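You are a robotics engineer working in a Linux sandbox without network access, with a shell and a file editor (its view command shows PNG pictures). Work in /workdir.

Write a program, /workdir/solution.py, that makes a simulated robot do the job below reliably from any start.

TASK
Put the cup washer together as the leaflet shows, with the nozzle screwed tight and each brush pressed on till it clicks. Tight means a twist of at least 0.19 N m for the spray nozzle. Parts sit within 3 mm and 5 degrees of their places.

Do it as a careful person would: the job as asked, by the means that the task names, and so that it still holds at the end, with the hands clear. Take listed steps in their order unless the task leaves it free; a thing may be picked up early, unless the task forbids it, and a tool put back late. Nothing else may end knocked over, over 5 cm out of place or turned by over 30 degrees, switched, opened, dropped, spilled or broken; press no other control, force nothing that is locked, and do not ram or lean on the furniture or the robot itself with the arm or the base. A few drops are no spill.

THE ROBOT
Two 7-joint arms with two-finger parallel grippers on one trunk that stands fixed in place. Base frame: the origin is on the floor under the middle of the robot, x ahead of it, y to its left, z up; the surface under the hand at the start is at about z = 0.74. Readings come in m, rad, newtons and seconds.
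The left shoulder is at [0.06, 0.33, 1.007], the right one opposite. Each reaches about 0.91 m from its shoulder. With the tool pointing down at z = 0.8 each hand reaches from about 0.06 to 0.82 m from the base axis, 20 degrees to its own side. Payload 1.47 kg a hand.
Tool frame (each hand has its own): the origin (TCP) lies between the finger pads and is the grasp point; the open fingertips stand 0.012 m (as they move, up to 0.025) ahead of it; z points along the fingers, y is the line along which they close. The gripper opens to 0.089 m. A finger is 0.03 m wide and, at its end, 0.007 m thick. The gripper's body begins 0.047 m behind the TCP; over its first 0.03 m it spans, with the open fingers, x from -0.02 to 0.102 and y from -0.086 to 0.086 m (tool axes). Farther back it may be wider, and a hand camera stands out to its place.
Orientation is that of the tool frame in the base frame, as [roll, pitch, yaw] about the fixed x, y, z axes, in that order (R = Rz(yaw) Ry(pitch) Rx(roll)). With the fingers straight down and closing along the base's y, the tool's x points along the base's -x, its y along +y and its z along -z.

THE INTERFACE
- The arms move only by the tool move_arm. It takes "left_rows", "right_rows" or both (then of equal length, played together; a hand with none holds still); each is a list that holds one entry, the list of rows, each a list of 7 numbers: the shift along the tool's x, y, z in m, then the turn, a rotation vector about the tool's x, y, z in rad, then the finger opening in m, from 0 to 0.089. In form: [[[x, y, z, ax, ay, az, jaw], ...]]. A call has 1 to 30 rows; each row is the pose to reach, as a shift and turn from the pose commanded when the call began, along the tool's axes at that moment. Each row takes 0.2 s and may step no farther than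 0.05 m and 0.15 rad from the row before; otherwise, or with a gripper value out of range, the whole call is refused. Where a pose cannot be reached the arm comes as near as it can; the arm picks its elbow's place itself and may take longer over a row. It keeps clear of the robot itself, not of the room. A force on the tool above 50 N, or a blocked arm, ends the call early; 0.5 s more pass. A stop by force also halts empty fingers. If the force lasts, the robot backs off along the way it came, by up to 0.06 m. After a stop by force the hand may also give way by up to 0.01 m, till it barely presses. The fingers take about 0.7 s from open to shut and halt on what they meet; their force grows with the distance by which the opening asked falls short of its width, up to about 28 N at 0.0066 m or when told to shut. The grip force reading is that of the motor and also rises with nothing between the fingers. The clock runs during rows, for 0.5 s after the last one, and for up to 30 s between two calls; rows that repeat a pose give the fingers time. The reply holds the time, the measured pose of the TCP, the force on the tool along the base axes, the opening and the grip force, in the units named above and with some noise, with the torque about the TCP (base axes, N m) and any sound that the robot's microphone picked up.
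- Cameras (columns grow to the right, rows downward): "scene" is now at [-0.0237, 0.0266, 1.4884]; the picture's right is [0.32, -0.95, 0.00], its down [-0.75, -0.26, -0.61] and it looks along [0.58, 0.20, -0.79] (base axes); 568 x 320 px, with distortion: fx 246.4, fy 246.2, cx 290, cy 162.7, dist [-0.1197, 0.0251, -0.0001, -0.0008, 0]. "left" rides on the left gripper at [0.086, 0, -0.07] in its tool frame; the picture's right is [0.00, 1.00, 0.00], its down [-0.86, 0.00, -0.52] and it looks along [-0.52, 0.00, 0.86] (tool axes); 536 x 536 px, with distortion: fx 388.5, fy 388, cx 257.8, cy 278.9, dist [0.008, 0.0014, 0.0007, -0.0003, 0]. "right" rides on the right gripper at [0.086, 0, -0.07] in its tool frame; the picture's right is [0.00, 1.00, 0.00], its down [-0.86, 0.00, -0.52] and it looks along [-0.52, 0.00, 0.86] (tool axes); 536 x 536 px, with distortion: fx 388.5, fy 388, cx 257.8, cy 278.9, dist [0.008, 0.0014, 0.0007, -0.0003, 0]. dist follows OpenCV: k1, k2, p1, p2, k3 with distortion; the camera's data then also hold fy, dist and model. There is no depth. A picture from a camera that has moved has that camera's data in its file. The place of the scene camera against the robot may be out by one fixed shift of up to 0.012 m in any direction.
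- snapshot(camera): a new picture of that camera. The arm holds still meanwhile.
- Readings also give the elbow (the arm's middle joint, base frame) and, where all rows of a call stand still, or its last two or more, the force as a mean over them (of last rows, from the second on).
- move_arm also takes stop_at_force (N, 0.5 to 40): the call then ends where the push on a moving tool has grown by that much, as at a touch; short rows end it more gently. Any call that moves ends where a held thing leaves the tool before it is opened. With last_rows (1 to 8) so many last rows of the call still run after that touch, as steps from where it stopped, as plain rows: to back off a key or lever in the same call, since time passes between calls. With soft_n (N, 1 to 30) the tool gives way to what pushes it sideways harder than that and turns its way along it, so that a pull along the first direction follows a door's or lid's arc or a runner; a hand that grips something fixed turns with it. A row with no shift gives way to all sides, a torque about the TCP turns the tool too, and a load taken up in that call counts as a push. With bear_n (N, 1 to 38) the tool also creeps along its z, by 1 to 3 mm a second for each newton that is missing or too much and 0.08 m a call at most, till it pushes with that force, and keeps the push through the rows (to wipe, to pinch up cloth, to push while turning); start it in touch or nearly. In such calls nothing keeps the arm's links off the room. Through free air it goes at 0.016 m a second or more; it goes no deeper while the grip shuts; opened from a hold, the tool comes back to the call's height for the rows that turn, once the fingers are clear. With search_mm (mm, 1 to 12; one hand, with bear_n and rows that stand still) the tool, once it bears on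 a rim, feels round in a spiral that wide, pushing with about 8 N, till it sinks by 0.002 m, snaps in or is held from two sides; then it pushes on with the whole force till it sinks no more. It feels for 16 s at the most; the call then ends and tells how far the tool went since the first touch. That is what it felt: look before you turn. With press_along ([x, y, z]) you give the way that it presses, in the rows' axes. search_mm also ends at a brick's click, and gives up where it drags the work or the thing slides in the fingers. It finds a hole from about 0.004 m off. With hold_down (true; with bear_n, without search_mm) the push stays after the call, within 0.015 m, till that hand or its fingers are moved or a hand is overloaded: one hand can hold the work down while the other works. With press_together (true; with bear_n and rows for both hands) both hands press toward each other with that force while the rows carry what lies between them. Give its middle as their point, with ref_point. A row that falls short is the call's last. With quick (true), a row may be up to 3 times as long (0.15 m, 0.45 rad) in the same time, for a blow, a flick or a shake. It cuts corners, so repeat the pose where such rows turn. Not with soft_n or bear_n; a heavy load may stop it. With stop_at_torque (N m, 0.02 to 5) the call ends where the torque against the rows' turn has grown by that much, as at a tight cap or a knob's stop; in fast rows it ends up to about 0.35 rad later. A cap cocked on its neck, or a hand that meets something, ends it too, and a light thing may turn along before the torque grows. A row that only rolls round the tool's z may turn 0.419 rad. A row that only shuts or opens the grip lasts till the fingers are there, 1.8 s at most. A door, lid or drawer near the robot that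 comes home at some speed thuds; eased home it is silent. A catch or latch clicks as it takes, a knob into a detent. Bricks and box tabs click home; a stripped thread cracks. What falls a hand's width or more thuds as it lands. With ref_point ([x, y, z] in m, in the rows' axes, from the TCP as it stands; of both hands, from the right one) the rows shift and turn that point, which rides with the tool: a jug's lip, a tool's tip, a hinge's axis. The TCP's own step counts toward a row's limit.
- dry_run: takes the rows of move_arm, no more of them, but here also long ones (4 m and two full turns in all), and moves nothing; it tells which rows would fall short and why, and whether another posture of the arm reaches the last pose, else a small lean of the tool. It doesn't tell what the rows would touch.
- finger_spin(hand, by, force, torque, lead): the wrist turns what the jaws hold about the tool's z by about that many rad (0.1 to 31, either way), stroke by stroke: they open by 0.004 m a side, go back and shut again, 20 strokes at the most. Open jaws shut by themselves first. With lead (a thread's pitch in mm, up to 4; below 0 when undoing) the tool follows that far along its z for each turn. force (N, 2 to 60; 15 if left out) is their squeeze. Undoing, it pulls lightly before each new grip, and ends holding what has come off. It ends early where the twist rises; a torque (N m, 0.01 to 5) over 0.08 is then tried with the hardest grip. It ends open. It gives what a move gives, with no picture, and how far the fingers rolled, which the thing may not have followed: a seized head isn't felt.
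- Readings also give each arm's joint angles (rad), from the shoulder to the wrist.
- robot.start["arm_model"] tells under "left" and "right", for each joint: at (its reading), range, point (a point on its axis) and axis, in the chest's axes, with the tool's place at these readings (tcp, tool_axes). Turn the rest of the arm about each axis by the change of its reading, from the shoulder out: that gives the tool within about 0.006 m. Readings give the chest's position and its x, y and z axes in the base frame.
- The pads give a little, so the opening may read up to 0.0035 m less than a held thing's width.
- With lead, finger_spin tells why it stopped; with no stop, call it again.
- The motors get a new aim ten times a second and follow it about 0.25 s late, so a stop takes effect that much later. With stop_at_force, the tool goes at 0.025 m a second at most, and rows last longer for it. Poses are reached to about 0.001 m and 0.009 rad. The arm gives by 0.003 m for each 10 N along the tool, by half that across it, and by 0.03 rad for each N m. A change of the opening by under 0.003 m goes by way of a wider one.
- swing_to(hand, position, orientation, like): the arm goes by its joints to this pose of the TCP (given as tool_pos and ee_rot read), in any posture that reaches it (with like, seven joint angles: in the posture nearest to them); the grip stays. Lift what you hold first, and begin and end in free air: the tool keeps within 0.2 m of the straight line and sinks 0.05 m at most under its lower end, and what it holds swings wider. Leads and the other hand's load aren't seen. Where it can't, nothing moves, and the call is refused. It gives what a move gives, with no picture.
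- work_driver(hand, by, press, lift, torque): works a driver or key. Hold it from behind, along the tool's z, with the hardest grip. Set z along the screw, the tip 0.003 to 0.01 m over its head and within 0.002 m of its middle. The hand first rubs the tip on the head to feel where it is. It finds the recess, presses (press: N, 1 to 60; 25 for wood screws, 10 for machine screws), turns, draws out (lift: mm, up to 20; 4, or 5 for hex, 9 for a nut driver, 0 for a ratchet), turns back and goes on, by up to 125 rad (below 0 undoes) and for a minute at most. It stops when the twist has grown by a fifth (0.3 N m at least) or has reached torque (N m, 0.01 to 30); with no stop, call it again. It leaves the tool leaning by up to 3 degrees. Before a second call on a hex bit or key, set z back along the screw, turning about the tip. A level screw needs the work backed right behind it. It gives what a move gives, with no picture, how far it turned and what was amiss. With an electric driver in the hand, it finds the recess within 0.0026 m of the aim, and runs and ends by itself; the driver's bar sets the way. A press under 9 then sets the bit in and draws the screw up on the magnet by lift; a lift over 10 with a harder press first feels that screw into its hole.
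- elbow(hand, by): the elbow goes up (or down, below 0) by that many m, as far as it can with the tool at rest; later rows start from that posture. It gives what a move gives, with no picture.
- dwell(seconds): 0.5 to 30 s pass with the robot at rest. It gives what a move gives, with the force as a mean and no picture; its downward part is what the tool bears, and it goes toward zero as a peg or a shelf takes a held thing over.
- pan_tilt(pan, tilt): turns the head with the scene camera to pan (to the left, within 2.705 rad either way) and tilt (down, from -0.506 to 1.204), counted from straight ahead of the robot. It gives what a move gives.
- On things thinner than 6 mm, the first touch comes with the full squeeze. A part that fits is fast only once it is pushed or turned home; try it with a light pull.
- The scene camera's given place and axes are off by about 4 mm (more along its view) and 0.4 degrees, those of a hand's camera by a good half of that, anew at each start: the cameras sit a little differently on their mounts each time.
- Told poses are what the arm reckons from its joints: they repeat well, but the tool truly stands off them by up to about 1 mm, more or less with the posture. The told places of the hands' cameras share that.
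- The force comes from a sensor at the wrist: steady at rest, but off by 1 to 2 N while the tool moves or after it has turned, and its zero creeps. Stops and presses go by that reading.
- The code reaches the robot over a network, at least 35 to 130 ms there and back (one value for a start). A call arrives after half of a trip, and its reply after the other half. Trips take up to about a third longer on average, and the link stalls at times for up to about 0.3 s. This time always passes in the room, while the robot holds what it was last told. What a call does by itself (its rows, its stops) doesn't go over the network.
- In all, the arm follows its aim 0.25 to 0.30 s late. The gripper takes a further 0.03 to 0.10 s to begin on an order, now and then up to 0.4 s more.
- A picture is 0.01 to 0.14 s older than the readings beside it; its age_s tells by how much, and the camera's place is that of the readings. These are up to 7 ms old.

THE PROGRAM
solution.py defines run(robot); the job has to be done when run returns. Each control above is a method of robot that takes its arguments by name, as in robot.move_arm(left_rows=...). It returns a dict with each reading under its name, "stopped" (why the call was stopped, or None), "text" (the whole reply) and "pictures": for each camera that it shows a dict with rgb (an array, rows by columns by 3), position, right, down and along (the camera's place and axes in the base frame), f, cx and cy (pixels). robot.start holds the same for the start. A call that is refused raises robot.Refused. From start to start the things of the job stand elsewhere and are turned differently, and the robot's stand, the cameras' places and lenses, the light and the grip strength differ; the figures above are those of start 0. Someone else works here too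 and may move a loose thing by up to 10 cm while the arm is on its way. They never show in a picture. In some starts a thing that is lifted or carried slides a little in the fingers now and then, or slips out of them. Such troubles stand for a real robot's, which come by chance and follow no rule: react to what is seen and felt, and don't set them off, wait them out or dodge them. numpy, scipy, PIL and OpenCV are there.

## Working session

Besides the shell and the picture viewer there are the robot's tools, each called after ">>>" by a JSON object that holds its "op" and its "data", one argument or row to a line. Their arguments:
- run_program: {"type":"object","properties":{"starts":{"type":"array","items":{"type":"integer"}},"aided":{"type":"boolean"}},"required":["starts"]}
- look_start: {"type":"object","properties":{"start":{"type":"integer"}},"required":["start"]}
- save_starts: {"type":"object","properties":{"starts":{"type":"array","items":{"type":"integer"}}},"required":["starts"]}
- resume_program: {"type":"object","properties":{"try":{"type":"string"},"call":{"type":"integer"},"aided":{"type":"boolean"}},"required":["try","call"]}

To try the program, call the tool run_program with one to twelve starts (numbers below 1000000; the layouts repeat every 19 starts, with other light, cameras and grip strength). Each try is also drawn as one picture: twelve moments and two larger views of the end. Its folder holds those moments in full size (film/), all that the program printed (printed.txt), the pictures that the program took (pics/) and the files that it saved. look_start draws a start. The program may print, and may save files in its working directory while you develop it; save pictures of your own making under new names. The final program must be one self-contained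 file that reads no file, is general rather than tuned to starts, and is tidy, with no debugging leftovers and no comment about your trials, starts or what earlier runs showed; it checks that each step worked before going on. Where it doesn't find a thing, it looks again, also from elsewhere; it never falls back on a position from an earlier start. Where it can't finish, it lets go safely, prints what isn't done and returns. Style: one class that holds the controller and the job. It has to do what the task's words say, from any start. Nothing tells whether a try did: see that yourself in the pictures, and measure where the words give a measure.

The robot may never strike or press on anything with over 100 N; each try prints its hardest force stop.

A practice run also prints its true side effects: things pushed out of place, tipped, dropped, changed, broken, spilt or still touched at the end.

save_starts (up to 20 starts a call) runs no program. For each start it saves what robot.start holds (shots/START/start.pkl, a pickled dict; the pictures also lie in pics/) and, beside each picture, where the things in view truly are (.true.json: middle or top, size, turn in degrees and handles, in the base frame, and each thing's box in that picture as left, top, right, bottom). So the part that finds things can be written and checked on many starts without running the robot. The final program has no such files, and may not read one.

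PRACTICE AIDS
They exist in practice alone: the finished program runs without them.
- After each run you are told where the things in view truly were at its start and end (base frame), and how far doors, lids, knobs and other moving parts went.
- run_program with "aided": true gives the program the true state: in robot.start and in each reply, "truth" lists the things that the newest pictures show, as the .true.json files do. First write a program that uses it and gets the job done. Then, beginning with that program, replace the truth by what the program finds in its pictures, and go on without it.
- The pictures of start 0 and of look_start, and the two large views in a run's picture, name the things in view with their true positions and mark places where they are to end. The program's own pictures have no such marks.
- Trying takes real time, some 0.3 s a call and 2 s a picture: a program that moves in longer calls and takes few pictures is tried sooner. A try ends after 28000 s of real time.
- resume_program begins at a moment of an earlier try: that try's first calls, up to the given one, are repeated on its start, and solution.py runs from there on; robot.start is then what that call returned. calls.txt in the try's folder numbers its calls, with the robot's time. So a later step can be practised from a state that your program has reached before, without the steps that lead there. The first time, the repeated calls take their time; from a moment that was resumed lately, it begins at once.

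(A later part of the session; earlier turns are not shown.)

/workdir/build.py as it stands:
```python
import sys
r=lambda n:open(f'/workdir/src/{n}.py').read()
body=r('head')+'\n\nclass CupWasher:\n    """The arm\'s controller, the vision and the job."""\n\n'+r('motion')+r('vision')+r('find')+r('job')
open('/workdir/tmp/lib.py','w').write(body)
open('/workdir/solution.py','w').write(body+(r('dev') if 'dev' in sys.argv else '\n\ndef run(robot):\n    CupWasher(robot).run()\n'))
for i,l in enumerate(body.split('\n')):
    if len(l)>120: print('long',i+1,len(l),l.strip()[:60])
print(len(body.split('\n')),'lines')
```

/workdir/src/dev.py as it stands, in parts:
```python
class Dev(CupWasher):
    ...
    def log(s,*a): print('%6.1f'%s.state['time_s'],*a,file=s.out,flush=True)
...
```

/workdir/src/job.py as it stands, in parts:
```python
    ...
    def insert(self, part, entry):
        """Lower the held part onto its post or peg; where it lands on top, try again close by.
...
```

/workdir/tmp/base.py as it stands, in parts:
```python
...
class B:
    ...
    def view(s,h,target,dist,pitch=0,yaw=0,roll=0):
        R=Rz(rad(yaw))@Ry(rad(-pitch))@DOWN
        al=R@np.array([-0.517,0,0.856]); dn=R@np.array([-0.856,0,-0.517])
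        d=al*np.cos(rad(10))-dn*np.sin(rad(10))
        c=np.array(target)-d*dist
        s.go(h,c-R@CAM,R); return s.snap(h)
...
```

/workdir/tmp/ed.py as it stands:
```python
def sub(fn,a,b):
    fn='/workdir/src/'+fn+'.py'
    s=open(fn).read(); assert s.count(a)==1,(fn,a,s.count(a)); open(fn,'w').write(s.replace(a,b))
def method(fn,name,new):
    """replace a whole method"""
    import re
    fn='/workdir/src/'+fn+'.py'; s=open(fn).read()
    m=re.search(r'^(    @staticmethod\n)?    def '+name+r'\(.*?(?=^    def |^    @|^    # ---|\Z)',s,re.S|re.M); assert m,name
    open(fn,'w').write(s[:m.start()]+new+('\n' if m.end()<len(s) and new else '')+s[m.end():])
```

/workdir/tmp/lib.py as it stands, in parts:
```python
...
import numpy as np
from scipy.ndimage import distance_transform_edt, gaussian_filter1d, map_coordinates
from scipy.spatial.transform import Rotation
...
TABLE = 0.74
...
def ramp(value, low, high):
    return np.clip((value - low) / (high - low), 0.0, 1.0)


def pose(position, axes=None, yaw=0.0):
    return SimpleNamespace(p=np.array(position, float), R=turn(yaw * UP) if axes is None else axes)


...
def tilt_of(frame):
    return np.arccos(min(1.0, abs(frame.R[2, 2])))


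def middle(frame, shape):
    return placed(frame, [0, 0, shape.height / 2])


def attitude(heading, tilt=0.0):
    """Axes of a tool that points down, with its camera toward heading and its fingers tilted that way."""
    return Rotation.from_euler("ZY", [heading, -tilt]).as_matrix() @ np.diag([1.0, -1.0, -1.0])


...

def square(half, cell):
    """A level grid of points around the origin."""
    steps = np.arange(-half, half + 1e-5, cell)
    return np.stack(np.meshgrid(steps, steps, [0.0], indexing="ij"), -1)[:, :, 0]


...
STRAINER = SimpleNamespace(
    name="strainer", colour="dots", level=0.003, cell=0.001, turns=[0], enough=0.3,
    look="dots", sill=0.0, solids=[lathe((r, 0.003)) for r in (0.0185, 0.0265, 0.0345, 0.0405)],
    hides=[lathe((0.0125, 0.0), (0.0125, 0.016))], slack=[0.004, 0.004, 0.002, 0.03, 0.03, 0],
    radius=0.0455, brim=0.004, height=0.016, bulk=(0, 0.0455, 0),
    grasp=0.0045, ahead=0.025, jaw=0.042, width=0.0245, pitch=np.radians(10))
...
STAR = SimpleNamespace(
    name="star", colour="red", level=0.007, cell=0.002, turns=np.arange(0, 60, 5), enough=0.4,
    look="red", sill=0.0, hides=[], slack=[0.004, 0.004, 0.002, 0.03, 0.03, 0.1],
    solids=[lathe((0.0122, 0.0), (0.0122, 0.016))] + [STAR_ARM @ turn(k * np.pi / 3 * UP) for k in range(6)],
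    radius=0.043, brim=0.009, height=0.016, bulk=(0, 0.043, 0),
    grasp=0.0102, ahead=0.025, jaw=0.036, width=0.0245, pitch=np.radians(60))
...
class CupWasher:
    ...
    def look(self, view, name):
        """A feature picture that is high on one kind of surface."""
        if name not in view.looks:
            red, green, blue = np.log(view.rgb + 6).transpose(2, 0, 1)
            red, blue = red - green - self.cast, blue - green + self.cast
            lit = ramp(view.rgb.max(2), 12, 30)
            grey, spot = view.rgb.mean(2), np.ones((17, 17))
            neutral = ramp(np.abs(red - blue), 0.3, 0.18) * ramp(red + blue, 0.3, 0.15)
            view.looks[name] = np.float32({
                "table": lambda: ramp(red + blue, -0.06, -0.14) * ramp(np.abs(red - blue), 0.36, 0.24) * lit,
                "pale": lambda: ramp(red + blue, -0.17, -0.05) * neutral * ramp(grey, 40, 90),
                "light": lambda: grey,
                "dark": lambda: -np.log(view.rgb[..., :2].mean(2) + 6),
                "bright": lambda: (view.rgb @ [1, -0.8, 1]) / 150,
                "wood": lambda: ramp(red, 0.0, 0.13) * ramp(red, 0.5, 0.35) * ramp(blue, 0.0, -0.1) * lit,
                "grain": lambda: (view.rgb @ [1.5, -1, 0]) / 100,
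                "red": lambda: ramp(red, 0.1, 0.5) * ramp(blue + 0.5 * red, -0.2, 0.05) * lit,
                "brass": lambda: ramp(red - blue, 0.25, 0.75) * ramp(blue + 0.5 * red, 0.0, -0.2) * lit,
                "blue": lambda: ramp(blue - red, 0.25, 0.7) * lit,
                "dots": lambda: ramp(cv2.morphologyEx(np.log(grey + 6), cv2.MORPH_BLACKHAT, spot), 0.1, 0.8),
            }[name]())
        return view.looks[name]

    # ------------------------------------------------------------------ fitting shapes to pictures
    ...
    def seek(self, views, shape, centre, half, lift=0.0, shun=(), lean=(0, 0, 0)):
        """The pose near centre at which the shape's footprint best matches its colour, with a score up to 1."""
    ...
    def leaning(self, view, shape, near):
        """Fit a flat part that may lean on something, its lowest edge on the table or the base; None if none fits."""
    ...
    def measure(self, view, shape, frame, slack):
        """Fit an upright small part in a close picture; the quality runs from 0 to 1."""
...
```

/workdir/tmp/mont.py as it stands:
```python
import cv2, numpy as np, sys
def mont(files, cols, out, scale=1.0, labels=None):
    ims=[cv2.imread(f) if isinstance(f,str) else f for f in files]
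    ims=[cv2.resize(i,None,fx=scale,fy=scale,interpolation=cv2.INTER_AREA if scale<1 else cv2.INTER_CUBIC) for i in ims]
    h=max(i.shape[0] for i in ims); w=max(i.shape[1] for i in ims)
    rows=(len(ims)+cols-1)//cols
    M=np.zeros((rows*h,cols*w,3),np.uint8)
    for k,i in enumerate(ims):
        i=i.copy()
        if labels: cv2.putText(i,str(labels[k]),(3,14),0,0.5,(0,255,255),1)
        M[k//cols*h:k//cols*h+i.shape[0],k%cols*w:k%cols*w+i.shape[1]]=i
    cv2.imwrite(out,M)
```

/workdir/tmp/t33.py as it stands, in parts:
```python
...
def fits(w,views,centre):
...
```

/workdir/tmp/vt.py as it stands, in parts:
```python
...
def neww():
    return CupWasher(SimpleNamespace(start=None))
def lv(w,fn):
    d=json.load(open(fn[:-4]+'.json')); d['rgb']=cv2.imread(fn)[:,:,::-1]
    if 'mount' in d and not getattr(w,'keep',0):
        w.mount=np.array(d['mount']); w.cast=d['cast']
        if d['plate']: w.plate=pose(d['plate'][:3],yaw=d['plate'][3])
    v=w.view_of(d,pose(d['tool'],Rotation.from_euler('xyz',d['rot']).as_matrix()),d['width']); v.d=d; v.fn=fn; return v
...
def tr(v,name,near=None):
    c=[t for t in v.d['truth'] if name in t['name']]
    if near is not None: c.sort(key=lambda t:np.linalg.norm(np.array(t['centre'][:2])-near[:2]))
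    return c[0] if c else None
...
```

```bash
cd /workdir && sed -n '/DROP/,$p' runs/023_start11/log.txt | grep -v "elbow\|meas\|travel\|swing" | sed -n 20,75p | cut -c1-190; echo ------; sed -n '/DROP/,$p' runs/023_start6/log.txt | grep -v "elbow\|meas\|travel\|swing" | cut -c1-170 | grep -v "  pic" | head -60
```

```text
 115.9 inspect 0.0000 done=True strainer [0.6751 0.3533 0.7601] yaw 0.0 tilt 0.1 q 1.00 s -1.00 ('err', array([ 0.1, -0.7,  0.1]), -5.0, 0)
 115.9 STEP put_on_post star
 120.7   pic 20 star_inspect [0.481 0.27  0.856] hd 135 tilt 0 J3 0.06
 120.7 inspect 0.0064 done=False star [0.4857 0.2658 0.7389] yaw 6.9 tilt 1.7 q 0.86 s -1.00 ('err', array([ 0.8, -1. , -1.1]), 67.0, 0)
 123.1   pic 21 star_inspect [0.486 0.266 0.854] hd 135 tilt 0 J3 0.07
 123.1 inspect 0.0004 done=False star [0.4861 0.2657 0.7393] yaw 6.9 tilt 1.8 q 0.85 s -1.00 ('err', array([ 1.2, -1.1, -0.7]), 67.0, 0)
 124.8   pic 22 star_inspect [0.486 0.266 0.802] hd 135 tilt 0 J3 0.06
 124.8 inspect 0.0002 done=False star [0.486  0.2659 0.7393] yaw 6.9 tilt 1.0 q 0.89 s -1.00 ('err', array([ 1.1, -1. , -0.7]), 67.0, 0)
 124.8 take star [0.486  0.2659 0.7393] yaw 6.9 tilt 1.0 q 0.89 s -1.00 ('err', array([ 1.1, -1. , -0.7]), 67.0, 0)
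 124.8    grip hd 135 tilt 0 gap 0.035 effort 0.0
 131.8    took [ 0.0007 -0.      0.0003] w 0.0242 g 28.0
 131.8   pic 23 star_held [0.486 0.266 0.807] hd 135 tilt 0 J3 0.06
 131.8 held star [0.4858 0.2662 0.7713] yaw 6.7 tilt 0.6 q 0.90 s -1.00 ('err', array([ 0.9, -0.7, -0.7]), 67.0, 0)
 135.0 DROP
 139.1 SETBACK
 147.1   pic 24 star_inspect [0.659 0.346 0.881] hd 22 tilt 20 J3 0.31
 147.1 inspect 0.0737 done=False star [0.583  0.3144 0.748 ] yaw 20.3 tilt 13.1 q 0.83 s -1.00 ('err', array([-1.9, -1.7, -1.3]), 21.0, 12)
 154.1   pic 25 star_inspect [0.579 0.316 0.866] hd 15 tilt 4 J3 0.02
 154.1 inspect 0.0013 done=False star [0.5842 0.3148 0.749 ] yaw 20.9 tilt 13.0 q 0.93 s -1.00 ('err', array([-0.6, -1.2, -0.2]), 21.0, 12)
 159.3   pic 26 star_inspect [0.58  0.316 0.814] hd 14 tilt 4 J3 0.02
 159.3 inspect 0.0003 done=False star [0.5841 0.315  0.7488] yaw 21.0 tilt 13.1 q 0.95 s -1.00 ('err', array([-0.7, -1. , -0.4]), 21.0, 12)
 159.3 take star [0.5841 0.315  0.7488] yaw 21.0 tilt 13.1 q 0.95 s -1.00 ('err', array([-0.7, -1. , -0.4]), 21.0, 12)
 159.3    grip hd 14 tilt 3 gap 0.019 effort 0.3
 169.2    took [-0.0001 -0.0005  0.0011] w 0.0246 g 28.1
 169.2   pic 27 star_held [0.579 0.316 0.818] hd 14 tilt 4 J3 0.03
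 169.2 held star [0.5839 0.3138 0.7805] yaw 20.6 tilt 13.0 q 0.90 s -1.00 ('err', array([-0.9, -1. ,  0.3]), 21.0, 13)
 172.5 SETBACK
 178.7   pic 28 star_inspect [0.675 0.353 0.878] hd 23 tilt 0 J3 -0.04
 178.7 inspect 0.0301 done=False star [0.6447 0.3514 0.763 ] yaw 30.0 tilt 0.0 q -1.00 s 0.47 ('err', array([-11.3,  -2.6, -27. ]), 39.0, 49)
 184.8   pic 29 star_inspect [0.653 0.352 0.881] hd -0 tilt 20 J3 0.03
 184.8 inspect inf done=False star None
 194.2   pic 30 star_look_at [0.674 0.381 0.875] hd 90 tilt 0 J3 -0.26
 200.9   pic 31 star_look_at [0.674 0.23  0.874] hd 90 tilt 0 J3 -0.22
 212.0   pic 32 star_look_at [0.674 0.174 0.874] hd -90 tilt 0 J3 0.35
 218.3   pic 33 star_look_at [0.674 0.326 0.874] hd -90 tilt 0 J3 0.32
 226.0   pic 34 star_overview [0.585 0.323 1.12 ] hd 0 tilt 20 J3 0.21
 231.4   pic 35 star_overview [0.585 0.034 1.119] hd 0 tilt 20 J3 0.02
 231.4 spot star [0.6624 0.3551 0.74  ] yaw 25.0 tilt 0.0 q -1.00 s 0.65 ('err', array([  6.4,   1.1, -50. ]), 39.0, 49)
 239.9   pic 36 star_look_at [0.675 0.381 0.875] hd 90 tilt 0 J3 -0.30
 245.7   pic 37 star_look_at [0.675 0.23  0.875] hd 90 tilt 0 J3 -0.26
 256.1   pic 38 star_look_at [0.674 0.175 0.875] hd -90 tilt 0 J3 0.32
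 262.9   pic 39 star_look_at [0.674 0.326 0.874] hd -90 tilt 0 J3 0.28
 270.3   pic 40 star_overview [0.586 0.323 1.121] hd -0 tilt 20 J3 0.17
 275.6   pic 41 star_overview [0.585 0.034 1.119] hd -0 tilt 20 J3 -0.00
 275.6 spot star [0.6512 0.3777 0.74  ] yaw 5.0 tilt 0.0 q -1.00 s 0.42 ('err', array([ -4.8,  23.7, -50. ]), 39.0, 49)
 284.1   pic 42 star_look_at [0.674 0.381 0.874] hd 90 tilt 0 J3 -0.31
 290.5   pic 43 star_look_at [0.675 0.23  0.875] hd 90 tilt 0 J3 -0.27
 300.9   pic 44 star_look_at [0.674 0.174 0.874] hd -90 tilt 0 J3 0.31
 307.2   pic 45 star_look_at [0.674 0.326 0.874] hd -90 tilt 0 J3 0.27
 315.0   pic 46 star_overview [0.583 0.323 1.119] hd 0 tilt 20 J3 0.17
 320.3   pic 47 star_overview [0.584 0.033 1.119] hd 0 tilt 20 J3 -0.01
 320.3 spot star None
 325.3   pic 48 star_look_at [0.534 0.273 0.996] hd -90 tilt 0 J3 -0.15
 325.3 spot star [0.6832 0.3992 0.74  ] yaw 25.0 tilt 0.0 q -1.00 s 0.55 ('err', array([ 27.2,  45.2, -50. ]), 39.0, 49)
 336.9   pic 49 star_look_at [0.674 0.381 0.875] hd 90 tilt 0 J3 0.02
 343.1   pic 50 star_look_at [0.674 0.23  0.874] hd 90 tilt 0 J3 0.04
------
  68.8 DROP
  72.6 SETBACK
  90.8 inspect 0.0196 done=False strainer [0.6231 0.4068 0.801 ] yaw 1.1 tilt 3.9 q 0.71 s -1.00 ('err', array([ 74.6, -23.4,  42. ]), 72.0, 26)
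  95.2 inspect inf done=False strainer None
 112.2 inspect 0.0192 done=False strainer [0.6245 0.4062 0.8007] yaw 0.7 tilt 6.6 q 0.75 s -1.00 ('err', array([ 75.6, -24. ,  41.7]), 72.0, 26)
 116.9 inspect inf done=False strainer None
 132.4 inspect 0.0211 done=False strainer [0.6255 0.4077 0.8012] yaw 1.5 tilt 16.5 q 0.76 s -1.00 ('err', array([ 78.4, -20.2,  41.9]), 72.0, 26)
 137.4 inspect inf done=False strainer None
 172.6 spot strainer None
 178.8 spot strainer None
 182.1 spot strainer [0.5659 0.2579 0.74  ] yaw 0.0 tilt 0.0 q -1.00 s 0.34 ('err', array([  17.9, -172.1,  -19. ]), 72.0, 26)
 204.1 inspect inf done=False strainer None
 221.2 inspect 0.0192 done=False strainer [0.6232 0.4064 0.8005] yaw 1.6 tilt 4.4 q 0.73 s -1.00 ('err', array([ 74.5, -23.6,  41.5]), 72.0, 26)
 221.2 SETBACK
 225.9 inspect inf done=False strainer None
 242.3 inspect inf done=False strainer None
 258.7 inspect inf done=False strainer None
 274.3 inspect inf done=False strainer None
 290.5 inspect 0.0191 done=False strainer [0.6229 0.4065 0.8014] yaw 1.4 tilt 3.8 q 0.70 s -1.00 ('err', array([ 74.4, -23.7,  42.4]), 72.0, 26)
 295.1 inspect inf done=False strainer None
 311.0 inspect inf done=False strainer None
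 347.6 spot strainer None
 352.5 spot strainer None
 356.1 spot strainer None
 360.6 spot strainer None
 363.9 spot strainer None
 367.4 spot strainer None
 378.2 spot strainer None
 383.5 spot strainer None
 387.9 spot strainer None
 391.5 spot strainer None
 395.7 spot strainer None
 395.7 SETBACK
 407.3 inspect 0.0009 done=False strainer [0.5506 0.4281 0.7597] yaw 1.8 tilt 24.2 q 0.94 s -1.00 ('err', array([-0.3, -0.5, -0. ]), 72.0, 26)
 410.1 inspect 0.0001 done=False strainer [0.5506 0.428  0.76  ] yaw 2.9 tilt 25.8 q 0.90 s -1.00 ('err', array([-0.4, -0.2,  0.2]), 72.0, 26)
 410.1 take strainer [0.5506 0.428  0.76  ] yaw 2.9 tilt 25.8 q 0.90 s -1.00 ('err', array([-0.4, -0.2,  0.2]), 72.0, 26)
 410.1    grip hd 155 tilt -16 gap 0.012 effort 0.4
 418.7 SETBACK
 429.0 inspect 0.0115 done=False strainer [0.5403 0.4312 0.7569] yaw 1.8 tilt 23.0 q 0.86 s -1.00 ('err', array([-1.5, -0.4, -0.7]), 76.0, 23)
 432.7 inspect 0.0002 done=False strainer [0.5404 0.4311 0.7573] yaw 1.8 tilt 23.1 q 0.91 s -1.00 ('err', array([-1.4, -0.5, -0.4]), 76.0, 23)
 435.8 inspect 0.0001 done=False strainer [0.5403 0.431  0.7571] yaw 1.8 tilt 23.0 q 0.93 s -1.00 ('err', array([-1.4, -0.5, -0.5]), 76.0, 23)
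 435.8 take strainer [0.5403 0.431  0.7571] yaw 1.8 tilt 23.0 q 0.93 s -1.00 ('err', array([-1.4, -0.5, -0.5]), 76.0, 23)
 435.8    grip hd 5 tilt 9 gap 0.017 effort 0.4
 444.6    took [-0.0001  0.0008  0.0001] w 0.0237 g 28.0
 444.6 held strainer [0.5397 0.4315 0.7892] yaw 1.6 tilt 22.9 q 0.91 s -1.00 ('err', array([-2.1, -0.1, -0.5]), 76.0, 23)
 448.8 held strainer [0.6242 0.4038 0.8152] yaw 0.3 tilt 0.4 q 0.93 s -1.00 ('err', array([-0.8, -0.2,  0.2]), 78.0, 0)
 456.2    push [ 0.4 -0.1  0.7] [-0.2, 0.2, 0.1]
 456.2 inserted strainer [ 0.4 -0.1  0.7] tool [0.4 0.1] F [-0.2, 0.2, 0.1]
 456.2    release strainer [ 0.0004 -0.      0.0287] T0 tool hd 6 tilt -10 F [-0.2, 0.2, 0.1] J [-0.166, 0.684, 0.042, 1.559, -0.023, 1.077, -0.021]
 459.1 inspect 0.0000 done=True strainer [0.6242 0.4027 0.7601] yaw 0.0 tilt 0.1 q 1.00 s -1.00 ('err', array([-1.8, -0.3,  0.1]), 77.0, 0)
 459.1 STEP put_on_post star
 463.4 inspect 0.0038 done=False star [0.5169 0.2551 0.7394] yaw 54.7 tilt 0.9 q 0.96 s -1.00 ('err', array([-2. ,  0. , -0.6]), -5.0, 0)
 465.3 inspect 0.0004 done=False star [0.5172 0.2547 0.7398] yaw 54.6 tilt 0.7 q 0.95 s -1.00 ('err', array([-1.9, -0.3, -0.2]), -5.0, 0)
 465.3 take star [0.5172 0.2547 0.7398] yaw 54.6 tilt 0.7 q 0.95 s -1.00 ('err', array([-1.9, -0.3, -0.2]), -5.0, 0)
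 465.3    grip hd 7 tilt 0 gap 0.023 effort 0.0
 472.3    took [-0.0002  0.0001 -0.0007] w 0.0248 g 27.6
 472.3 held star [0.5167 0.2541 0.7722] yaw 54.8 tilt 0.2 q 0.94 s -1.00 ('err', array([-1.3, -0.9,  0.2]), -5.0, 0)
 475.2 DROP
 479.4 SETBACK
 486.2 inspect 0.0471 done=False star [0.5562 0.3215 0.7528] yaw 2.1 tilt 17.9 q 0.99 s -1.00 ('err', array([-1.3,  0.6, -0.6]), -60.0, 18)
```

```bash
cd /workdir && sed -n '/DROP/,$p' runs/023_start6/log.txt | grep "  pic" | head -4; cd tmp && python -c "
from vt import *
ims=[cv2.imread(glob.glob(f'/workdir/runs/023_start{s}/d%03d_*.png'%k)[0])[::-1,::-1] for s,k in [(11,28),(11,29),(11,30),(11,33),(6,13),(6,14),(6,15),(16,30)]]
mont(ims,4,'/workdir/tmp/a.png',0.7,['11/28','11/29','11/30','11/33','6/13','6/14','6/15','16/30'])"
```

```text
  80.5   pic 13 strainer_look_at [0.624 0.431 0.874] hd 90 tilt 0 J3 0.02
  85.0   pic 14 strainer_look_at [0.624 0.28  0.875] hd 90 tilt 0 J3 0.07
  90.8   pic 15 strainer_inspect [0.615 0.375 0.915] hd 77 tilt 22 J3 -0.05
  95.2   pic 16 strainer_inspect [0.622 0.406 0.91 ] hd 105 tilt 4 J3 -0.05
```

View /workdir/tmp/a.png

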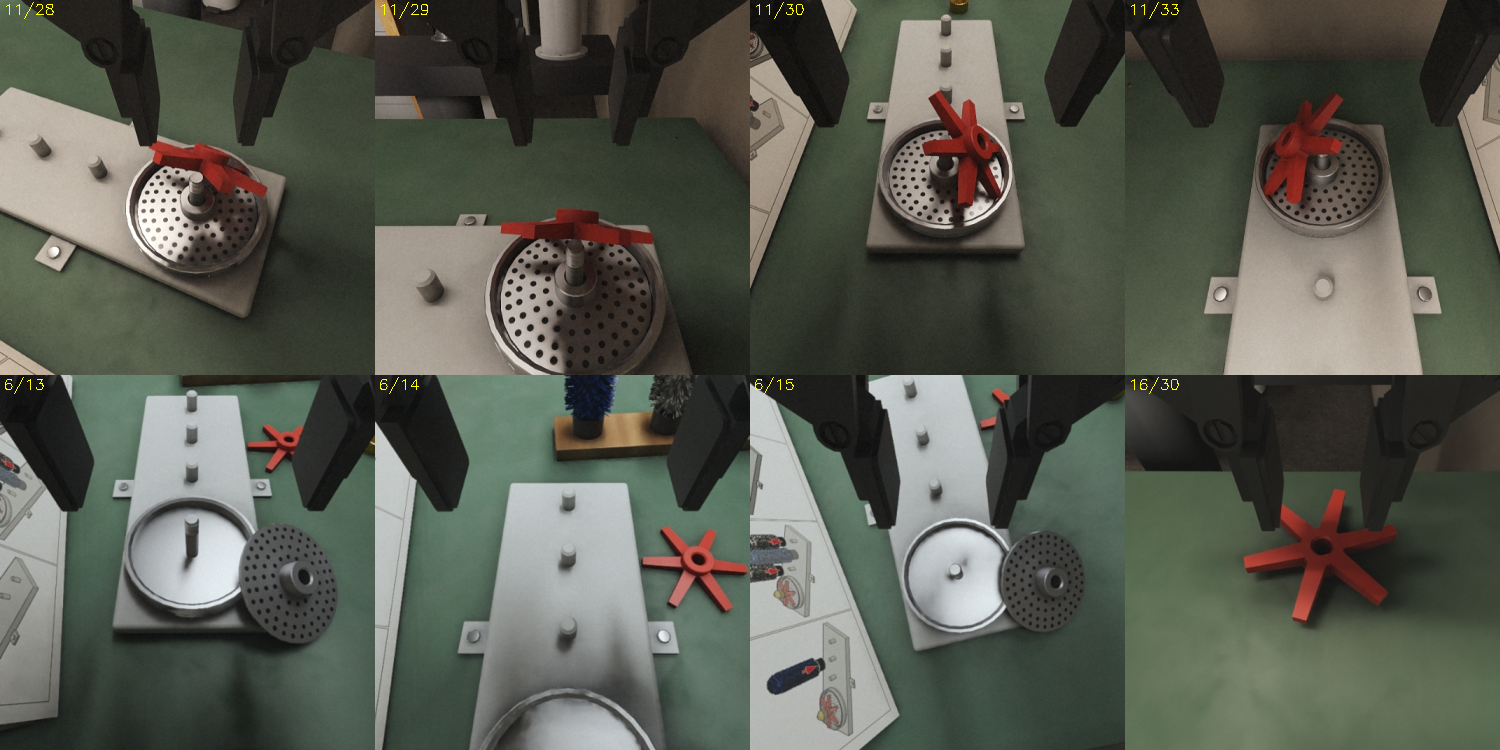

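```bash
cd /workdir && cat > tmp/e52.py <<'EOF'
import sys; sys.path.insert(0,'/workdir/tmp')
from ed import *
method('find','leaning','''    def leaning(self, view, shape, near):
        """Fit a flat part that may lean on something, its lowest edge on the table or the base; None if none fits."""
        def attempt(floor, tilt, heading):
            return self.seek([view], shape, found.p, half, floor + shape.radius * np.sin(tilt), shun,
                             tilt * attitude(heading)[:, 0])

        leans, shun = [(0, 0), *np.radians(list(product((12, 24, 36, 48), range(0, 360, 30))))], []
        for _ in range(3):
            found = pose(near)
            for half, floors in ((0.14, [0.0]), (0.07, [0.0, 0.02])):
                found = max((attempt(floor, *lean) for floor in floors for lean in leans), key=lambda f: f.score)
            if found.score < shape.enough:
                break
            shun.append(found.p)
            for _ in range(2):
                found = self.measure(view, shape, found, np.array(shape.slack) * [1, 1, 3, 4, 4, 1])
            if found.quality > 0.7 and found.p[2] - shape.radius * np.sin(tilt_of(found)) < TABLE + 0.04:
                return found
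        return None
''')
EOF
python tmp/e52.py; python build.py dev; cat > tmp/t41.py <<'EOF'
from vt import *
import re,time
from multiprocessing import Pool
jobs=[]
for r,name,ks in [('023_start11','star',[24,28,29,30,31,32,33]),('023_start6','strainer',[13,14,15,16,17,18,19,20,21,22]),('022_start0','strainer',[14,15]),('022_start3','strainer',[13,17]),('022_start11','strainer',[14,17]),('022_start4','strainer',[14]),('022_start18','star',[27,29]),('023_start0','strainer',[4,5,6,7,8,9]),('023_start3','strainer',[4,5,6,7,8,9])]:
    for k in ks: jobs.append((r,name,glob.glob('/workdir/runs/%s/d%03d_*.png'%(r,k))[0]))
def one(j):
    s,name,f=j; w=neww(); v=lv(w,f); t=tr(v,name); sh=STRAINER if name=='strainer' else STAR
    c=np.array(t['centre']) if t else np.zeros(3); t0=time.time(); m=w.leaning(v,sh,w.plate.p); dt=time.time()-t0
    D=lambda f:'%s T%.0f q%.2f'%(np.round((middle(f,sh)-c)*1000).astype(int),np.degrees(tilt_of(f)),f.quality) if f else None
    return f'{s} {f[-26:]} d%.2f off %.2f true {t and t["tilt"]} lean {D(m)} %.1fs'%(np.linalg.norm(v.place-c),np.linalg.norm((c-w.plate.p)[:2]),dt)
for r in Pool(2).map(one,jobs): print(r)
EOF
cd tmp && python t41.py
```

```text
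1341 lines
023_start11 rt11/d024_star_inspect.png d0.25 off 0.10 true 12 lean [-2 -2 -1] T13 q0.83 4.4s
023_start11 rt11/d028_star_inspect.png d0.18 off 0.02 true 49 lean None 13.0s
023_start11 rt11/d029_star_inspect.png d0.16 off 0.02 true 49 lean None 15.1s
023_start11 rt11/d030_star_look_at.png d0.19 off 0.02 true 49 lean [ 0 -1 -1] T50 q0.84 5.2s
023_start11 rt11/d031_star_look_at.png d0.15 off 0.02 true 49 lean None 4.8s
023_start11 rt11/d032_star_look_at.png d0.30 off 0.02 true 49 lean None 12.8s
023_start11 rt11/d033_star_look_at.png d0.19 off 0.02 true 49 lean [ 0 -1  2] T49 q0.93 4.3s
023_start6 /d013_strainer_look_at.png d0.21 off 0.08 true 26 lean None 5.7s
023_start6 /d014_strainer_look_at.png d0.20 off 0.08 true 26 lean None 5.4s
023_start6 /d015_strainer_inspect.png d0.25 off 0.08 true 26 lean [-1 -1  0] T26 q0.84 4.9s
023_start6 /d016_strainer_inspect.png d0.23 off 0.08 true 26 lean [-1 -1  0] T26 q0.96 1.8s
023_start6 /d017_strainer_look_at.png d0.21 off 0.08 true 26 lean [-1 -1  0] T26 q0.91 2.1s
023_start6 /d018_strainer_look_at.png d0.20 off 0.08 true 26 lean None 5.7s
023_start6 /d019_strainer_inspect.png d0.26 off 0.08 true 26 lean [-1 -1 -1] T26 q0.79 4.0s
023_start6 /d020_strainer_inspect.png d0.24 off 0.08 true 26 lean [-2 -1  0] T26 q0.89 2.1s
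023_start6 /d021_strainer_look_at.png d0.21 off 0.08 true 26 lean [-1 -1  0] T26 q0.91 2.0s
023_start6 /d022_strainer_look_at.png d0.20 off 0.08 true 26 lean None 5.4s
022_start0 /d014_strainer_inspect.png d0.19 off 0.09 true 23 lean [-1  0  0] T22 q0.96 1.7s
022_start0 d015_strainer_overview.png d0.46 off 0.09 true 23 lean None 5.7s
022_start3 /d013_strainer_inspect.png d0.19 off 0.09 true 24 lean None 6.5s
022_start3 /d017_strainer_inspect.png d0.24 off 0.09 true 24 lean None 4.3s
022_start11 /d014_strainer_inspect.png d0.22 off 0.09 true 22 lean None 4.0s
022_start11 /d017_strainer_inspect.png d0.18 off 0.09 true 22 lean None 6.0s
022_start4 /d014_strainer_inspect.png d0.25 off 0.10 true 173 lean None 5.8s
022_start18 rt18/d027_star_inspect.png d0.22 off 0.09 true 26 lean [1 0 1] T26 q0.98 4.8s
022_start18 rt18/d029_star_inspect.png d0.16 off 0.09 true 26 lean [ 0  0 -1] T26 q0.94 4.7s
023_start0 /d004_survey_calibrate.png d0.45 off 0.14 true 0 lean None 5.7s
023_start0 /d005_survey_calibrate.png d0.29 off 0.14 true 0 lean [-1 -4  1] T0 q0.84 2.0s
023_start0 /d006_survey_calibrate.png d0.31 off 0.14 true 0 lean None 5.6s
023_start0 /d007_survey_calibrate.png d0.25 off 0.14 true 0 lean [0 4 5] T4 q1.00 1.6s
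023_start0 /d008_survey_calibrate.png d0.22 off 0.14 true 0 lean None 3.8s
023_start0 /d009_survey_calibrate.png d0.35 off 0.14 true 0 lean None 1.8s
023_start3 /d004_survey_calibrate.png d0.45 off 0.16 true 0 lean None 4.9s
023_start3 /d005_survey_calibrate.png d0.30 off 0.16 true 0 lean [2 6 0] T0 q0.94 1.8s
023_start3 /d006_survey_calibrate.png d0.32 off 0.16 true 0 lean [-4  3  0] T0 q0.76 1.8s
023_start3 /d007_survey_calibrate.png d0.26 off 0.16 true 0 lean None 3.7s
023_start3 /d008_survey_calibrate.png d0.23 off 0.16 true 0 lean None 5.6s
023_start3 /d009_survey_calibrate.png d0.36 off 0.16 true 0 lean None 1.7s
```

```bash
cd /workdir/tmp && cat > t42.py <<'EOF'
from vt import *
import re,time
from scipy.ndimage import gaussian_filter
from multiprocessing import Pool
def specks(v,sig):
    g=np.log(v.rgb.mean(2)+6)
    out=0
    for s in sig:
        a,b,c=(gaussian_filter(g,s,order=o)*s*s for o in ((2,0),(1,1),(0,2)))
        out=np.maximum(out,(a+c)/2-np.hypot((a-c)/2,b))
    return np.float32(out)
if __name__=='__main__':
    ims=[]
    for r,k in [('023_start6',13),('022_start3',13),('022_start11',17),('022_start0',15)]:
        w=neww(); v=lv(w,glob.glob('/workdir/runs/%s/d%03d_*.png'%(r,k))[0])
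        s=specks(v,(1.2,2.2)); print(np.percentile(s,[50,90,99,99.9]))
        ims+=[cv2.cvtColor(np.uint8(255*np.clip(x,0,1)),cv2.COLOR_GRAY2BGR)[::-1,::-1] for x in (w.look(v,'dots'),ramp(s,0.01,0.08))]
    mont(ims,4,'/workdir/tmp/a.png',0.7,None)
EOF
python t42.py
```

```text
[0.   0.   0.05 0.2 ]
[0.   0.   0.06 0.16]
[0.   0.01 0.04 0.17]
[0.   0.   0.03 0.1 ]
```

View /workdir/tmp/a.png

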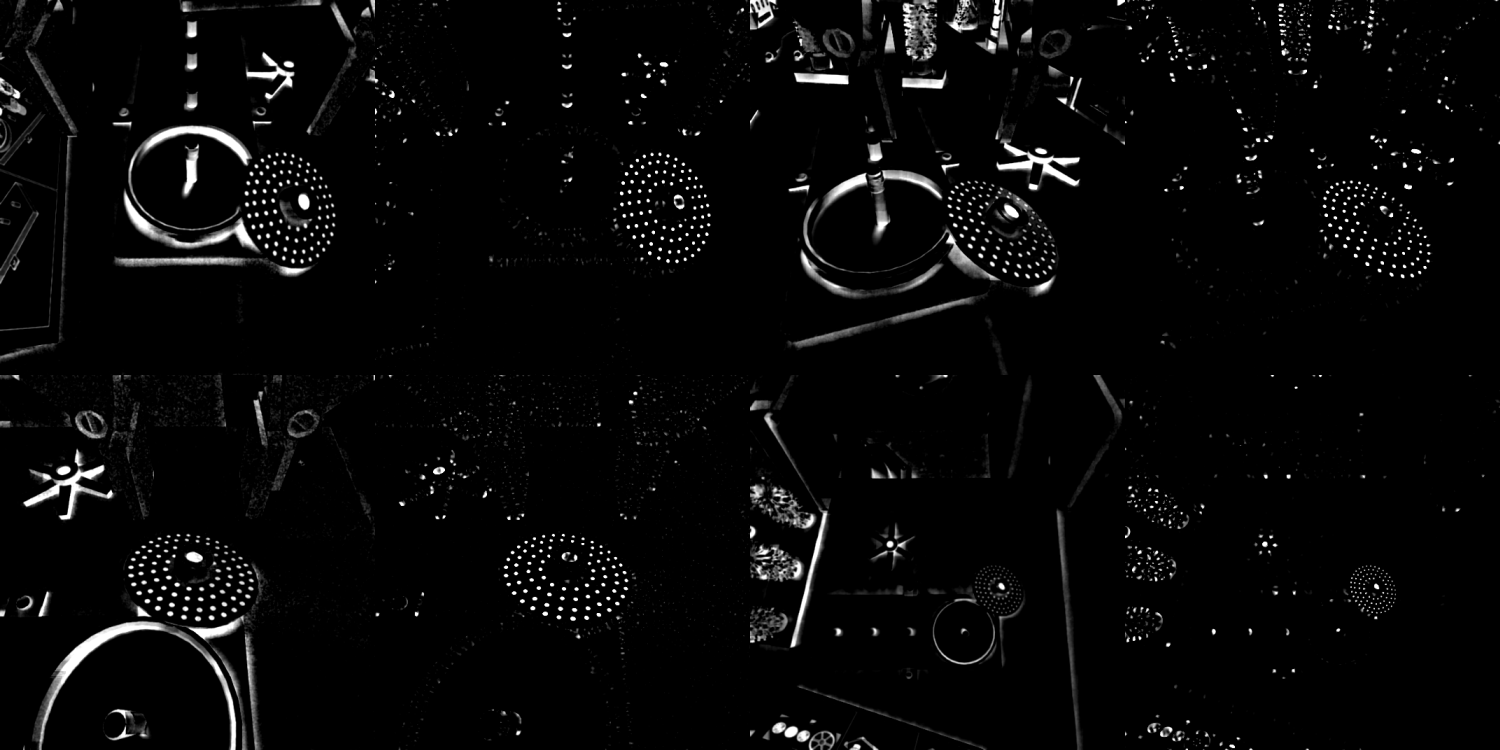

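```bash
cd /workdir && cat > tmp/e53.py <<'EOF'
import sys; sys.path.insert(0,'/workdir/tmp')
from ed import *
sub('vision','''            }[name]())
        return view.looks[name]
''','''                "specks": lambda: ramp(np.maximum(*(pits(np.log(grey + 6), blur) for blur in (1.2, 2.2))), 0.01, 0.08),
            }[name]())
        return view.looks[name]
''')
sub('head','''def square(half, cell):''','''def pits(image, blur):
    """How strongly the picture curves upward in all directions, which it does at a dark dot but not along a line."""
    down, mixed, right = (gaussian_filter(image, blur, order) * blur ** 2 for order in ((2, 0), (1, 1), (0, 2)))
    return (down + right) / 2 - np.hypot((down - right) / 2, mixed)


def square(half, cell):''')
sub('head','distance_transform_edt, gaussian_filter1d','distance_transform_edt, gaussian_filter, gaussian_filter1d')
EOF
python tmp/e53.py; python build.py dev; cd tmp; cat > t43.py <<'EOF'
from vt import *
import re,time
from multiprocessing import Pool
fs=[]
for r in sorted(glob.glob('/workdir/runs/01[0-8]_*'))+sorted(glob.glob('/workdir/runs/02[0-3]_*')):
    fs+=sorted(glob.glob(r+'/d00[23]_survey_overview.png'))
print(len(fs))
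def one(f):
    w=neww(); v=lv(w,f); t=tr(v,'strainer'); out=[]
    for col in ('dots','specks'):
        STRAINER.colour=col
        c=np.array(t['centre']) if t else np.array([9,9,9.])
        g=w.seek([v],STRAINER,v.place+0.4*v.axes[2],0.35); b=w.seek([v],STRAINER,v.place+0.4*v.axes[2],0.35,shun=[c,c+[.02,0,0],c-[.02,0,0],c+[0,.02,0],c-[0,.02,0]])
        out+=[g.score if np.linalg.norm((g.p-c)[:2])<0.01 else np.nan,b.score]
    return out+[np.linalg.norm(v.place-c)]
R=np.array(Pool(2).map(one,fs[::2]+fs[1::8]))
near=R[:,4]<0.5
for i,n in enumerate(['dots true','dots false','specks true','specks false']):
    for nm,m in (('near',near),('far',~near)):
        x=R[m,i]; print(n,nm,'nan',np.isnan(x).sum(),'of',len(x),np.nanpercentile(x,[0,5,25,50,75,95,100]))
EOF
time python t43.py
```

```text
1348 lines
130
dots true near nan 0 of 47 [0.64 0.67 0.72 0.76 0.82 0.86 0.87]
dots true far nan 17 of 35 [0.58 0.59 0.63 0.67 0.77 0.84 0.86]
dots false near nan 0 of 47 [0.24 0.24 0.28 0.29 0.3  0.33 0.35]
dots false far nan 0 of 35 [0.17 0.18 0.19 0.25 0.28 0.31 0.31]
specks true near nan 0 of 47 [0.87 0.88 0.9  0.92 0.95 0.98 0.99]
specks true far nan 15 of 35 [0.38 0.4  0.87 0.89 0.92 0.95 0.96]
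specks false near nan 0 of 47 [0.27 0.28 0.31 0.31 0.33 0.35 0.36]
specks false far nan 0 of 35 [0.2  0.21 0.24 0.27 0.3  0.33 0.35]
real	0m42.498s
user	1m14.421s
sys	0m4.013s
```

```bash
cd /workdir && python - <<'EOF'
import sys; sys.path.insert(0,'/workdir/tmp')
from ed import *
sub('head','name="strainer", colour="dots", level=0.003, cell=0.001, turns=[0], enough=0.3,','name="strainer", colour="specks", level=0.003, cell=0.001, turns=[0], enough=0.4,')
EOF
python build.py dev; cd tmp; python t41.py; cat > t44.py <<'EOF'
from vt import *
from multiprocessing import Pool
fs=[]
for r in sorted(glob.glob('/workdir/runs/01[0-8]_*'))+sorted(glob.glob('/workdir/runs/02[0-1]_*')):
    fs+=sorted(glob.glob(r+'/d*_strainer_inspect.png'))
print(len(fs))
def one(f):
    w=neww(); v=lv(w,f); t=tr(v,'strainer'); out=[]
    if not t or t['tilt']>3: return [np.nan]*4
    for col in ('dots','specks'):
        STRAINER.colour=col
        c=np.array(t['centre'])
        g=w.seek([v],STRAINER,c,0.08,c[2]-0.748)
        out+=[g.score,np.linalg.norm((g.p-c)[:2])*1000]
    return out
R=np.array(Pool(2).map(one,fs))
print(np.nanpercentile(R,[0,1,5,25,50,75,95,100],axis=0).T)
for i in np.argsort(R[:,2])[:4]: print(fs[i],R[i])
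EOF
python t44.py
```

```text
1348 lines
023_start11 rt11/d024_star_inspect.png d0.25 off 0.10 true 12 lean [-2 -2 -1] T13 q0.83 4.5s
023_start11 rt11/d028_star_inspect.png d0.18 off 0.02 true 49 lean None 15.6s
023_start11 rt11/d029_star_inspect.png d0.16 off 0.02 true 49 lean None 14.8s
023_start11 rt11/d030_star_look_at.png d0.19 off 0.02 true 49 lean [ 0 -1 -1] T50 q0.84 5.8s
023_start11 rt11/d031_star_look_at.png d0.15 off 0.02 true 49 lean None 5.6s
023_start11 rt11/d032_star_look_at.png d0.30 off 0.02 true 49 lean None 14.6s
023_start11 rt11/d033_star_look_at.png d0.19 off 0.02 true 49 lean [ 0 -1  2] T49 q0.93 4.8s
023_start6 /d013_strainer_look_at.png d0.21 off 0.08 true 26 lean [-1 -1  0] T26 q0.91 1.9s
023_start6 /d014_strainer_look_at.png d0.20 off 0.08 true 26 lean None 1.9s
023_start6 /d015_strainer_inspect.png d0.25 off 0.08 true 26 lean [-1 -1  0] T26 q0.84 2.0s
023_start6 /d016_strainer_inspect.png d0.23 off 0.08 true 26 lean [-1 -1  0] T26 q0.96 1.9s
023_start6 /d017_strainer_look_at.png d0.21 off 0.08 true 26 lean [-1 -1  0] T26 q0.92 2.8s
023_start6 /d018_strainer_look_at.png d0.20 off 0.08 true 26 lean None 2.1s
023_start6 /d019_strainer_inspect.png d0.26 off 0.08 true 26 lean [-1 -1 -1] T26 q0.80 2.5s
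023_start6 /d020_strainer_inspect.png d0.24 off 0.08 true 26 lean [-2 -1  0] T26 q0.89 2.5s
023_start6 /d021_strainer_look_at.png d0.21 off 0.08 true 26 lean [-1 -1  0] T26 q0.91 2.5s
023_start6 /d022_strainer_look_at.png d0.20 off 0.08 true 26 lean None 2.5s
022_start0 /d014_strainer_inspect.png d0.19 off 0.09 true 23 lean [-1  0  0] T22 q0.96 2.5s
022_start0 d015_strainer_overview.png d0.46 off 0.09 true 23 lean None 5.1s
022_start3 /d013_strainer_inspect.png d0.19 off 0.09 true 24 lean None 7.6s
022_start3 /d017_strainer_inspect.png d0.24 off 0.09 true 24 lean None 7.0s
022_start11 /d014_strainer_inspect.png d0.22 off 0.09 true 22 lean None 1.8s
022_start11 /d017_strainer_inspect.png d0.18 off 0.09 true 22 lean None 3.6s
022_start4 /d014_strainer_inspect.png d0.25 off 0.10 true 173 lean None 1.7s
022_start18 rt18/d027_star_inspect.png d0.22 off 0.09 true 26 lean [1 0 1] T26 q0.98 4.4s
022_start18 rt18/d029_star_inspect.png d0.16 off 0.09 true 26 lean [ 0  0 -1] T26 q0.94 4.3s
023_start0 /d004_survey_calibrate.png d0.45 off 0.14 true 0 lean None 3.6s
023_start0 /d005_survey_calibrate.png d0.29 off 0.14 true 0 lean [-1 -4  1] T0 q0.84 1.9s
023_start0 /d006_survey_calibrate.png d0.31 off 0.14 true 0 lean None 3.3s
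023_start0 /d007_survey_calibrate.png d0.25 off 0.14 true 0 lean None 1.6s
023_start0 /d008_survey_calibrate.png d0.22 off 0.14 true 0 lean None 1.7s
023_start0 /d009_survey_calibrate.png d0.35 off 0.14 true 0 lean None 1.5s
023_start3 /d004_survey_calibrate.png d0.45 off 0.16 true 0 lean None 3.4s
023_start3 /d005_survey_calibrate.png d0.30 off 0.16 true 0 lean [2 6 0] T0 q0.94 1.7s
023_start3 /d006_survey_calibrate.png d0.32 off 0.16 true 0 lean [-4  3  0] T0 q0.76 1.7s
023_start3 /d007_survey_calibrate.png d0.26 off 0.16 true 0 lean None 1.5s
023_start3 /d008_survey_calibrate.png d0.23 off 0.16 true 0 lean None 1.6s
023_start3 /d009_survey_calibrate.png d0.36 off 0.16 true 0 lean None 1.6s
167
[[0.6  0.66 0.73 0.82 0.87 0.91 0.96 1.  ]
 [0.   0.   0.   1.   1.   1.41 2.   2.24]
 [0.56 0.78 0.86 0.94 0.98 1.02 1.06 1.1 ]
 [0.   0.   0.   1.   1.   1.41 2.   2.24]]
/workdir/runs/021_start14/d016_strainer_inspect.png [0.6  0.   0.56 0.  ]
/workdir/runs/018_start12/d013_strainer_inspect.png [0.74 1.   0.75 1.  ]
/workdir/runs/014_start7/d011_strainer_inspect.png [0.76 1.41 0.8  1.  ]
/workdir/runs/014_start8/d011_strainer_inspect.png [0.82 1.41 0.84 1.41]
```

```bash
cd /workdir/tmp; cat > t45.py <<'EOF'
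from vt import *
for r,k in [('022_start3',13),('022_start3',17),('022_start11',17),('023_start11',28),('023_start11',29)]:
    w=neww(); v=lv(w,glob.glob('/workdir/runs/%s/d%03d_*.png'%(r,k))[0]); name='strainer' if '022' in r else 'star'; sh=STRAINER if '022' in r else STAR
    t=tr(v,name); c=np.array(t['centre']); print(r,k,t['tilt'])
    res=[]
    for fl in (0,0.02):
      for tilt,h in np.radians(list(product((12,24,36,48),range(0,360,30)))):
        g=w.seek([v],sh,c,0.1,fl+sh.radius*np.sin(tilt),(),tilt*attitude(h)[:,0]); res.append((g.score,fl,np.degrees(tilt),np.degrees(h),g))
    res.sort(key=lambda x:-x[0])
    for s,fl,ti,h,g in res[:8]:
        m=g
        for _ in range(2): m=w.measure(v,sh,m,np.array(sh.slack)*[1,1,3,4,4,1])
        print('   s%.2f fl%.2f T%.0f H%.0f'%(s,fl,ti,h),np.round((middle(g,sh)-c)*1000),'->',np.round((middle(m,sh)-c)*1000),'T%.0f q%.2f'%(np.degrees(tilt_of(m)),m.quality))
EOF
python t45.py
```

```text
022_start3 13 24
   s0.53 fl0.00 T24 H270 [2. 1. 2.] -> [ 1. -1. -0.] T24 q0.81
   s0.45 fl0.00 T24 H240 [-0. -1.  1.] -> [ 1. -1. -0.] T24 q0.83
   s0.37 fl0.00 T48 H330 [ 55. -64. -11.] -> [ 51. -63. -11.] T44 q0.50
   s0.37 fl0.00 T12 H270 [-38. -18. -16.] -> [-38. -19. -19.] T13 q0.22
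   s0.35 fl0.00 T12 H240 [-32. -20. -12.] -> [-30. -19. -13.] T18 q0.22
   s0.35 fl0.02 T48 H270 [ 22. -27.  64.] -> [ 22. -33.  61.] T51 q0.38
   s0.35 fl0.02 T48 H240 [-65. -23. -10.] -> [-72. -22.  -5.] T44 q1.00
   s0.34 fl0.02 T12 H270 [46.  9. 21.] -> [44.  6. 19.] T15 q0.26
022_start3 17 24
   s0.56 fl0.00 T24 H270 [-1.  1.  1.] -> [-0.  1. -0.] T24 q0.77
   s0.47 fl0.00 T12 H270 [-27.  26. -14.] -> [-27.  26. -13.] T12 q0.27
   s0.44 fl0.00 T12 H300 [ 28. -16.  -5.] -> [ 30. -15.  -7.] T8 q0.28
   s0.42 fl0.00 T12 H330 [ 28. -15.  -8.] -> [ 30. -12. -10.] T5 q0.29
   s0.41 fl0.00 T24 H90 [12. 20. -4.] -> [11. 22. -7.] T29 q0.40
   s0.40 fl0.00 T24 H60 [ 33. -20. -16.] -> [ 32. -19. -18.] T24 q0.28
   s0.39 fl0.00 T12 H30 [ 30. -19. -15.] -> [ 30. -19. -19.] T19 q0.28
   s0.39 fl0.00 T24 H0 [ 32. -25. -10.] -> [ 30. -22. -17.] T28 q0.26
022_start11 17 22
   s0.71 fl0.00 T24 H240 [-0.  1.  3.] -> [-2. -0.  0.] T22 q0.93
   s0.47 fl0.00 T48 H90 [ 7.  1. 14.] -> [ 8. -0. 15.] T52 q0.40
   s0.45 fl0.00 T12 H240 [-6. -0. -8.] -> [-2. -0.  0.] T22 q0.94
   s0.39 fl0.02 T12 H270 [ 1.  1. 14.] -> [-2. -0.  0.] T22 q0.96
   s0.39 fl0.00 T48 H300 [ -6. -65. -20.] -> [ -3. -64. -11.] T50 q0.34
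   s0.37 fl0.00 T48 H210 [-51.  18. -24.] -> [-51.  17. -24.] T49 q0.23
   s0.37 fl0.02 T48 H90 [11.  2. 29.] -> [ 9.  0. 20.] T51 q0.39
   s0.37 fl0.02 T12 H240 [ 1.  1. 14.] -> [-2. -0.  0.] T22 q0.94
023_start11 28 49
   s0.59 fl0.02 T36 H270 [-3.  0. -5.] -> [-1. -0.  0.] T49 q0.85
   s0.55 fl0.02 T36 H210 [-0.  8. -8.] -> [-2. 10. -5.] T42 q0.33
   s0.53 fl0.02 T36 H300 [-10. -26. -19.] -> [-11. -33. -23.] T45 q0.26
   s0.52 fl0.02 T24 H210 [ -4.   5. -14.] -> [ -9.   1. -14.] T38 q0.45
   s0.52 fl0.02 T48 H240 [-2. 12. -3.] -> [ 1. 12. -3.] T43 q0.33
   s0.51 fl0.02 T36 H240 [ 3.  7. -3.] -> [ 1. 10. -2.] T43 q0.30
   s0.51 fl0.00 T24 H300 [-30. -28. -49.] -> [-33. -35. -52.] T33 q0.26
   s0.51 fl0.00 T36 H240 [-28.   4. -42.] -> [-17.   1. -24.] T45 q0.50
023_start11 29 49
   s0.53 fl0.00 T48 H240 [-62.  12. -80.] -> [-63.  10. -74.] T39 q0.38
   s0.52 fl0.02 T36 H300 [-24. -10. -21.] -> [-24. -11. -27.] T29 q0.30
   s0.52 fl0.02 T24 H300 [-19. -13. -22.] -> [-23. -11. -25.] T29 q0.30
   s0.51 fl0.02 T24 H210 [-11.  10. -18.] -> [-17.  13. -21.] T32 q0.32
   s0.51 fl0.02 T36 H240 [-17.  14. -19.] -> [-22.  20. -27.] T32 q0.28
   s0.50 fl0.00 T24 H300 [-47. -12. -53.] -> [-37. -12. -40.] T28 q0.28
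   s0.50 fl0.00 T48 H300 [-63.  -6. -78.] -> [-62.  -6. -71.] T37 q0.48
   s0.50 fl0.02 T12 H0 [-14.  -2. -21.] -> [-20.  -4. -24.] T11 q0.29
```

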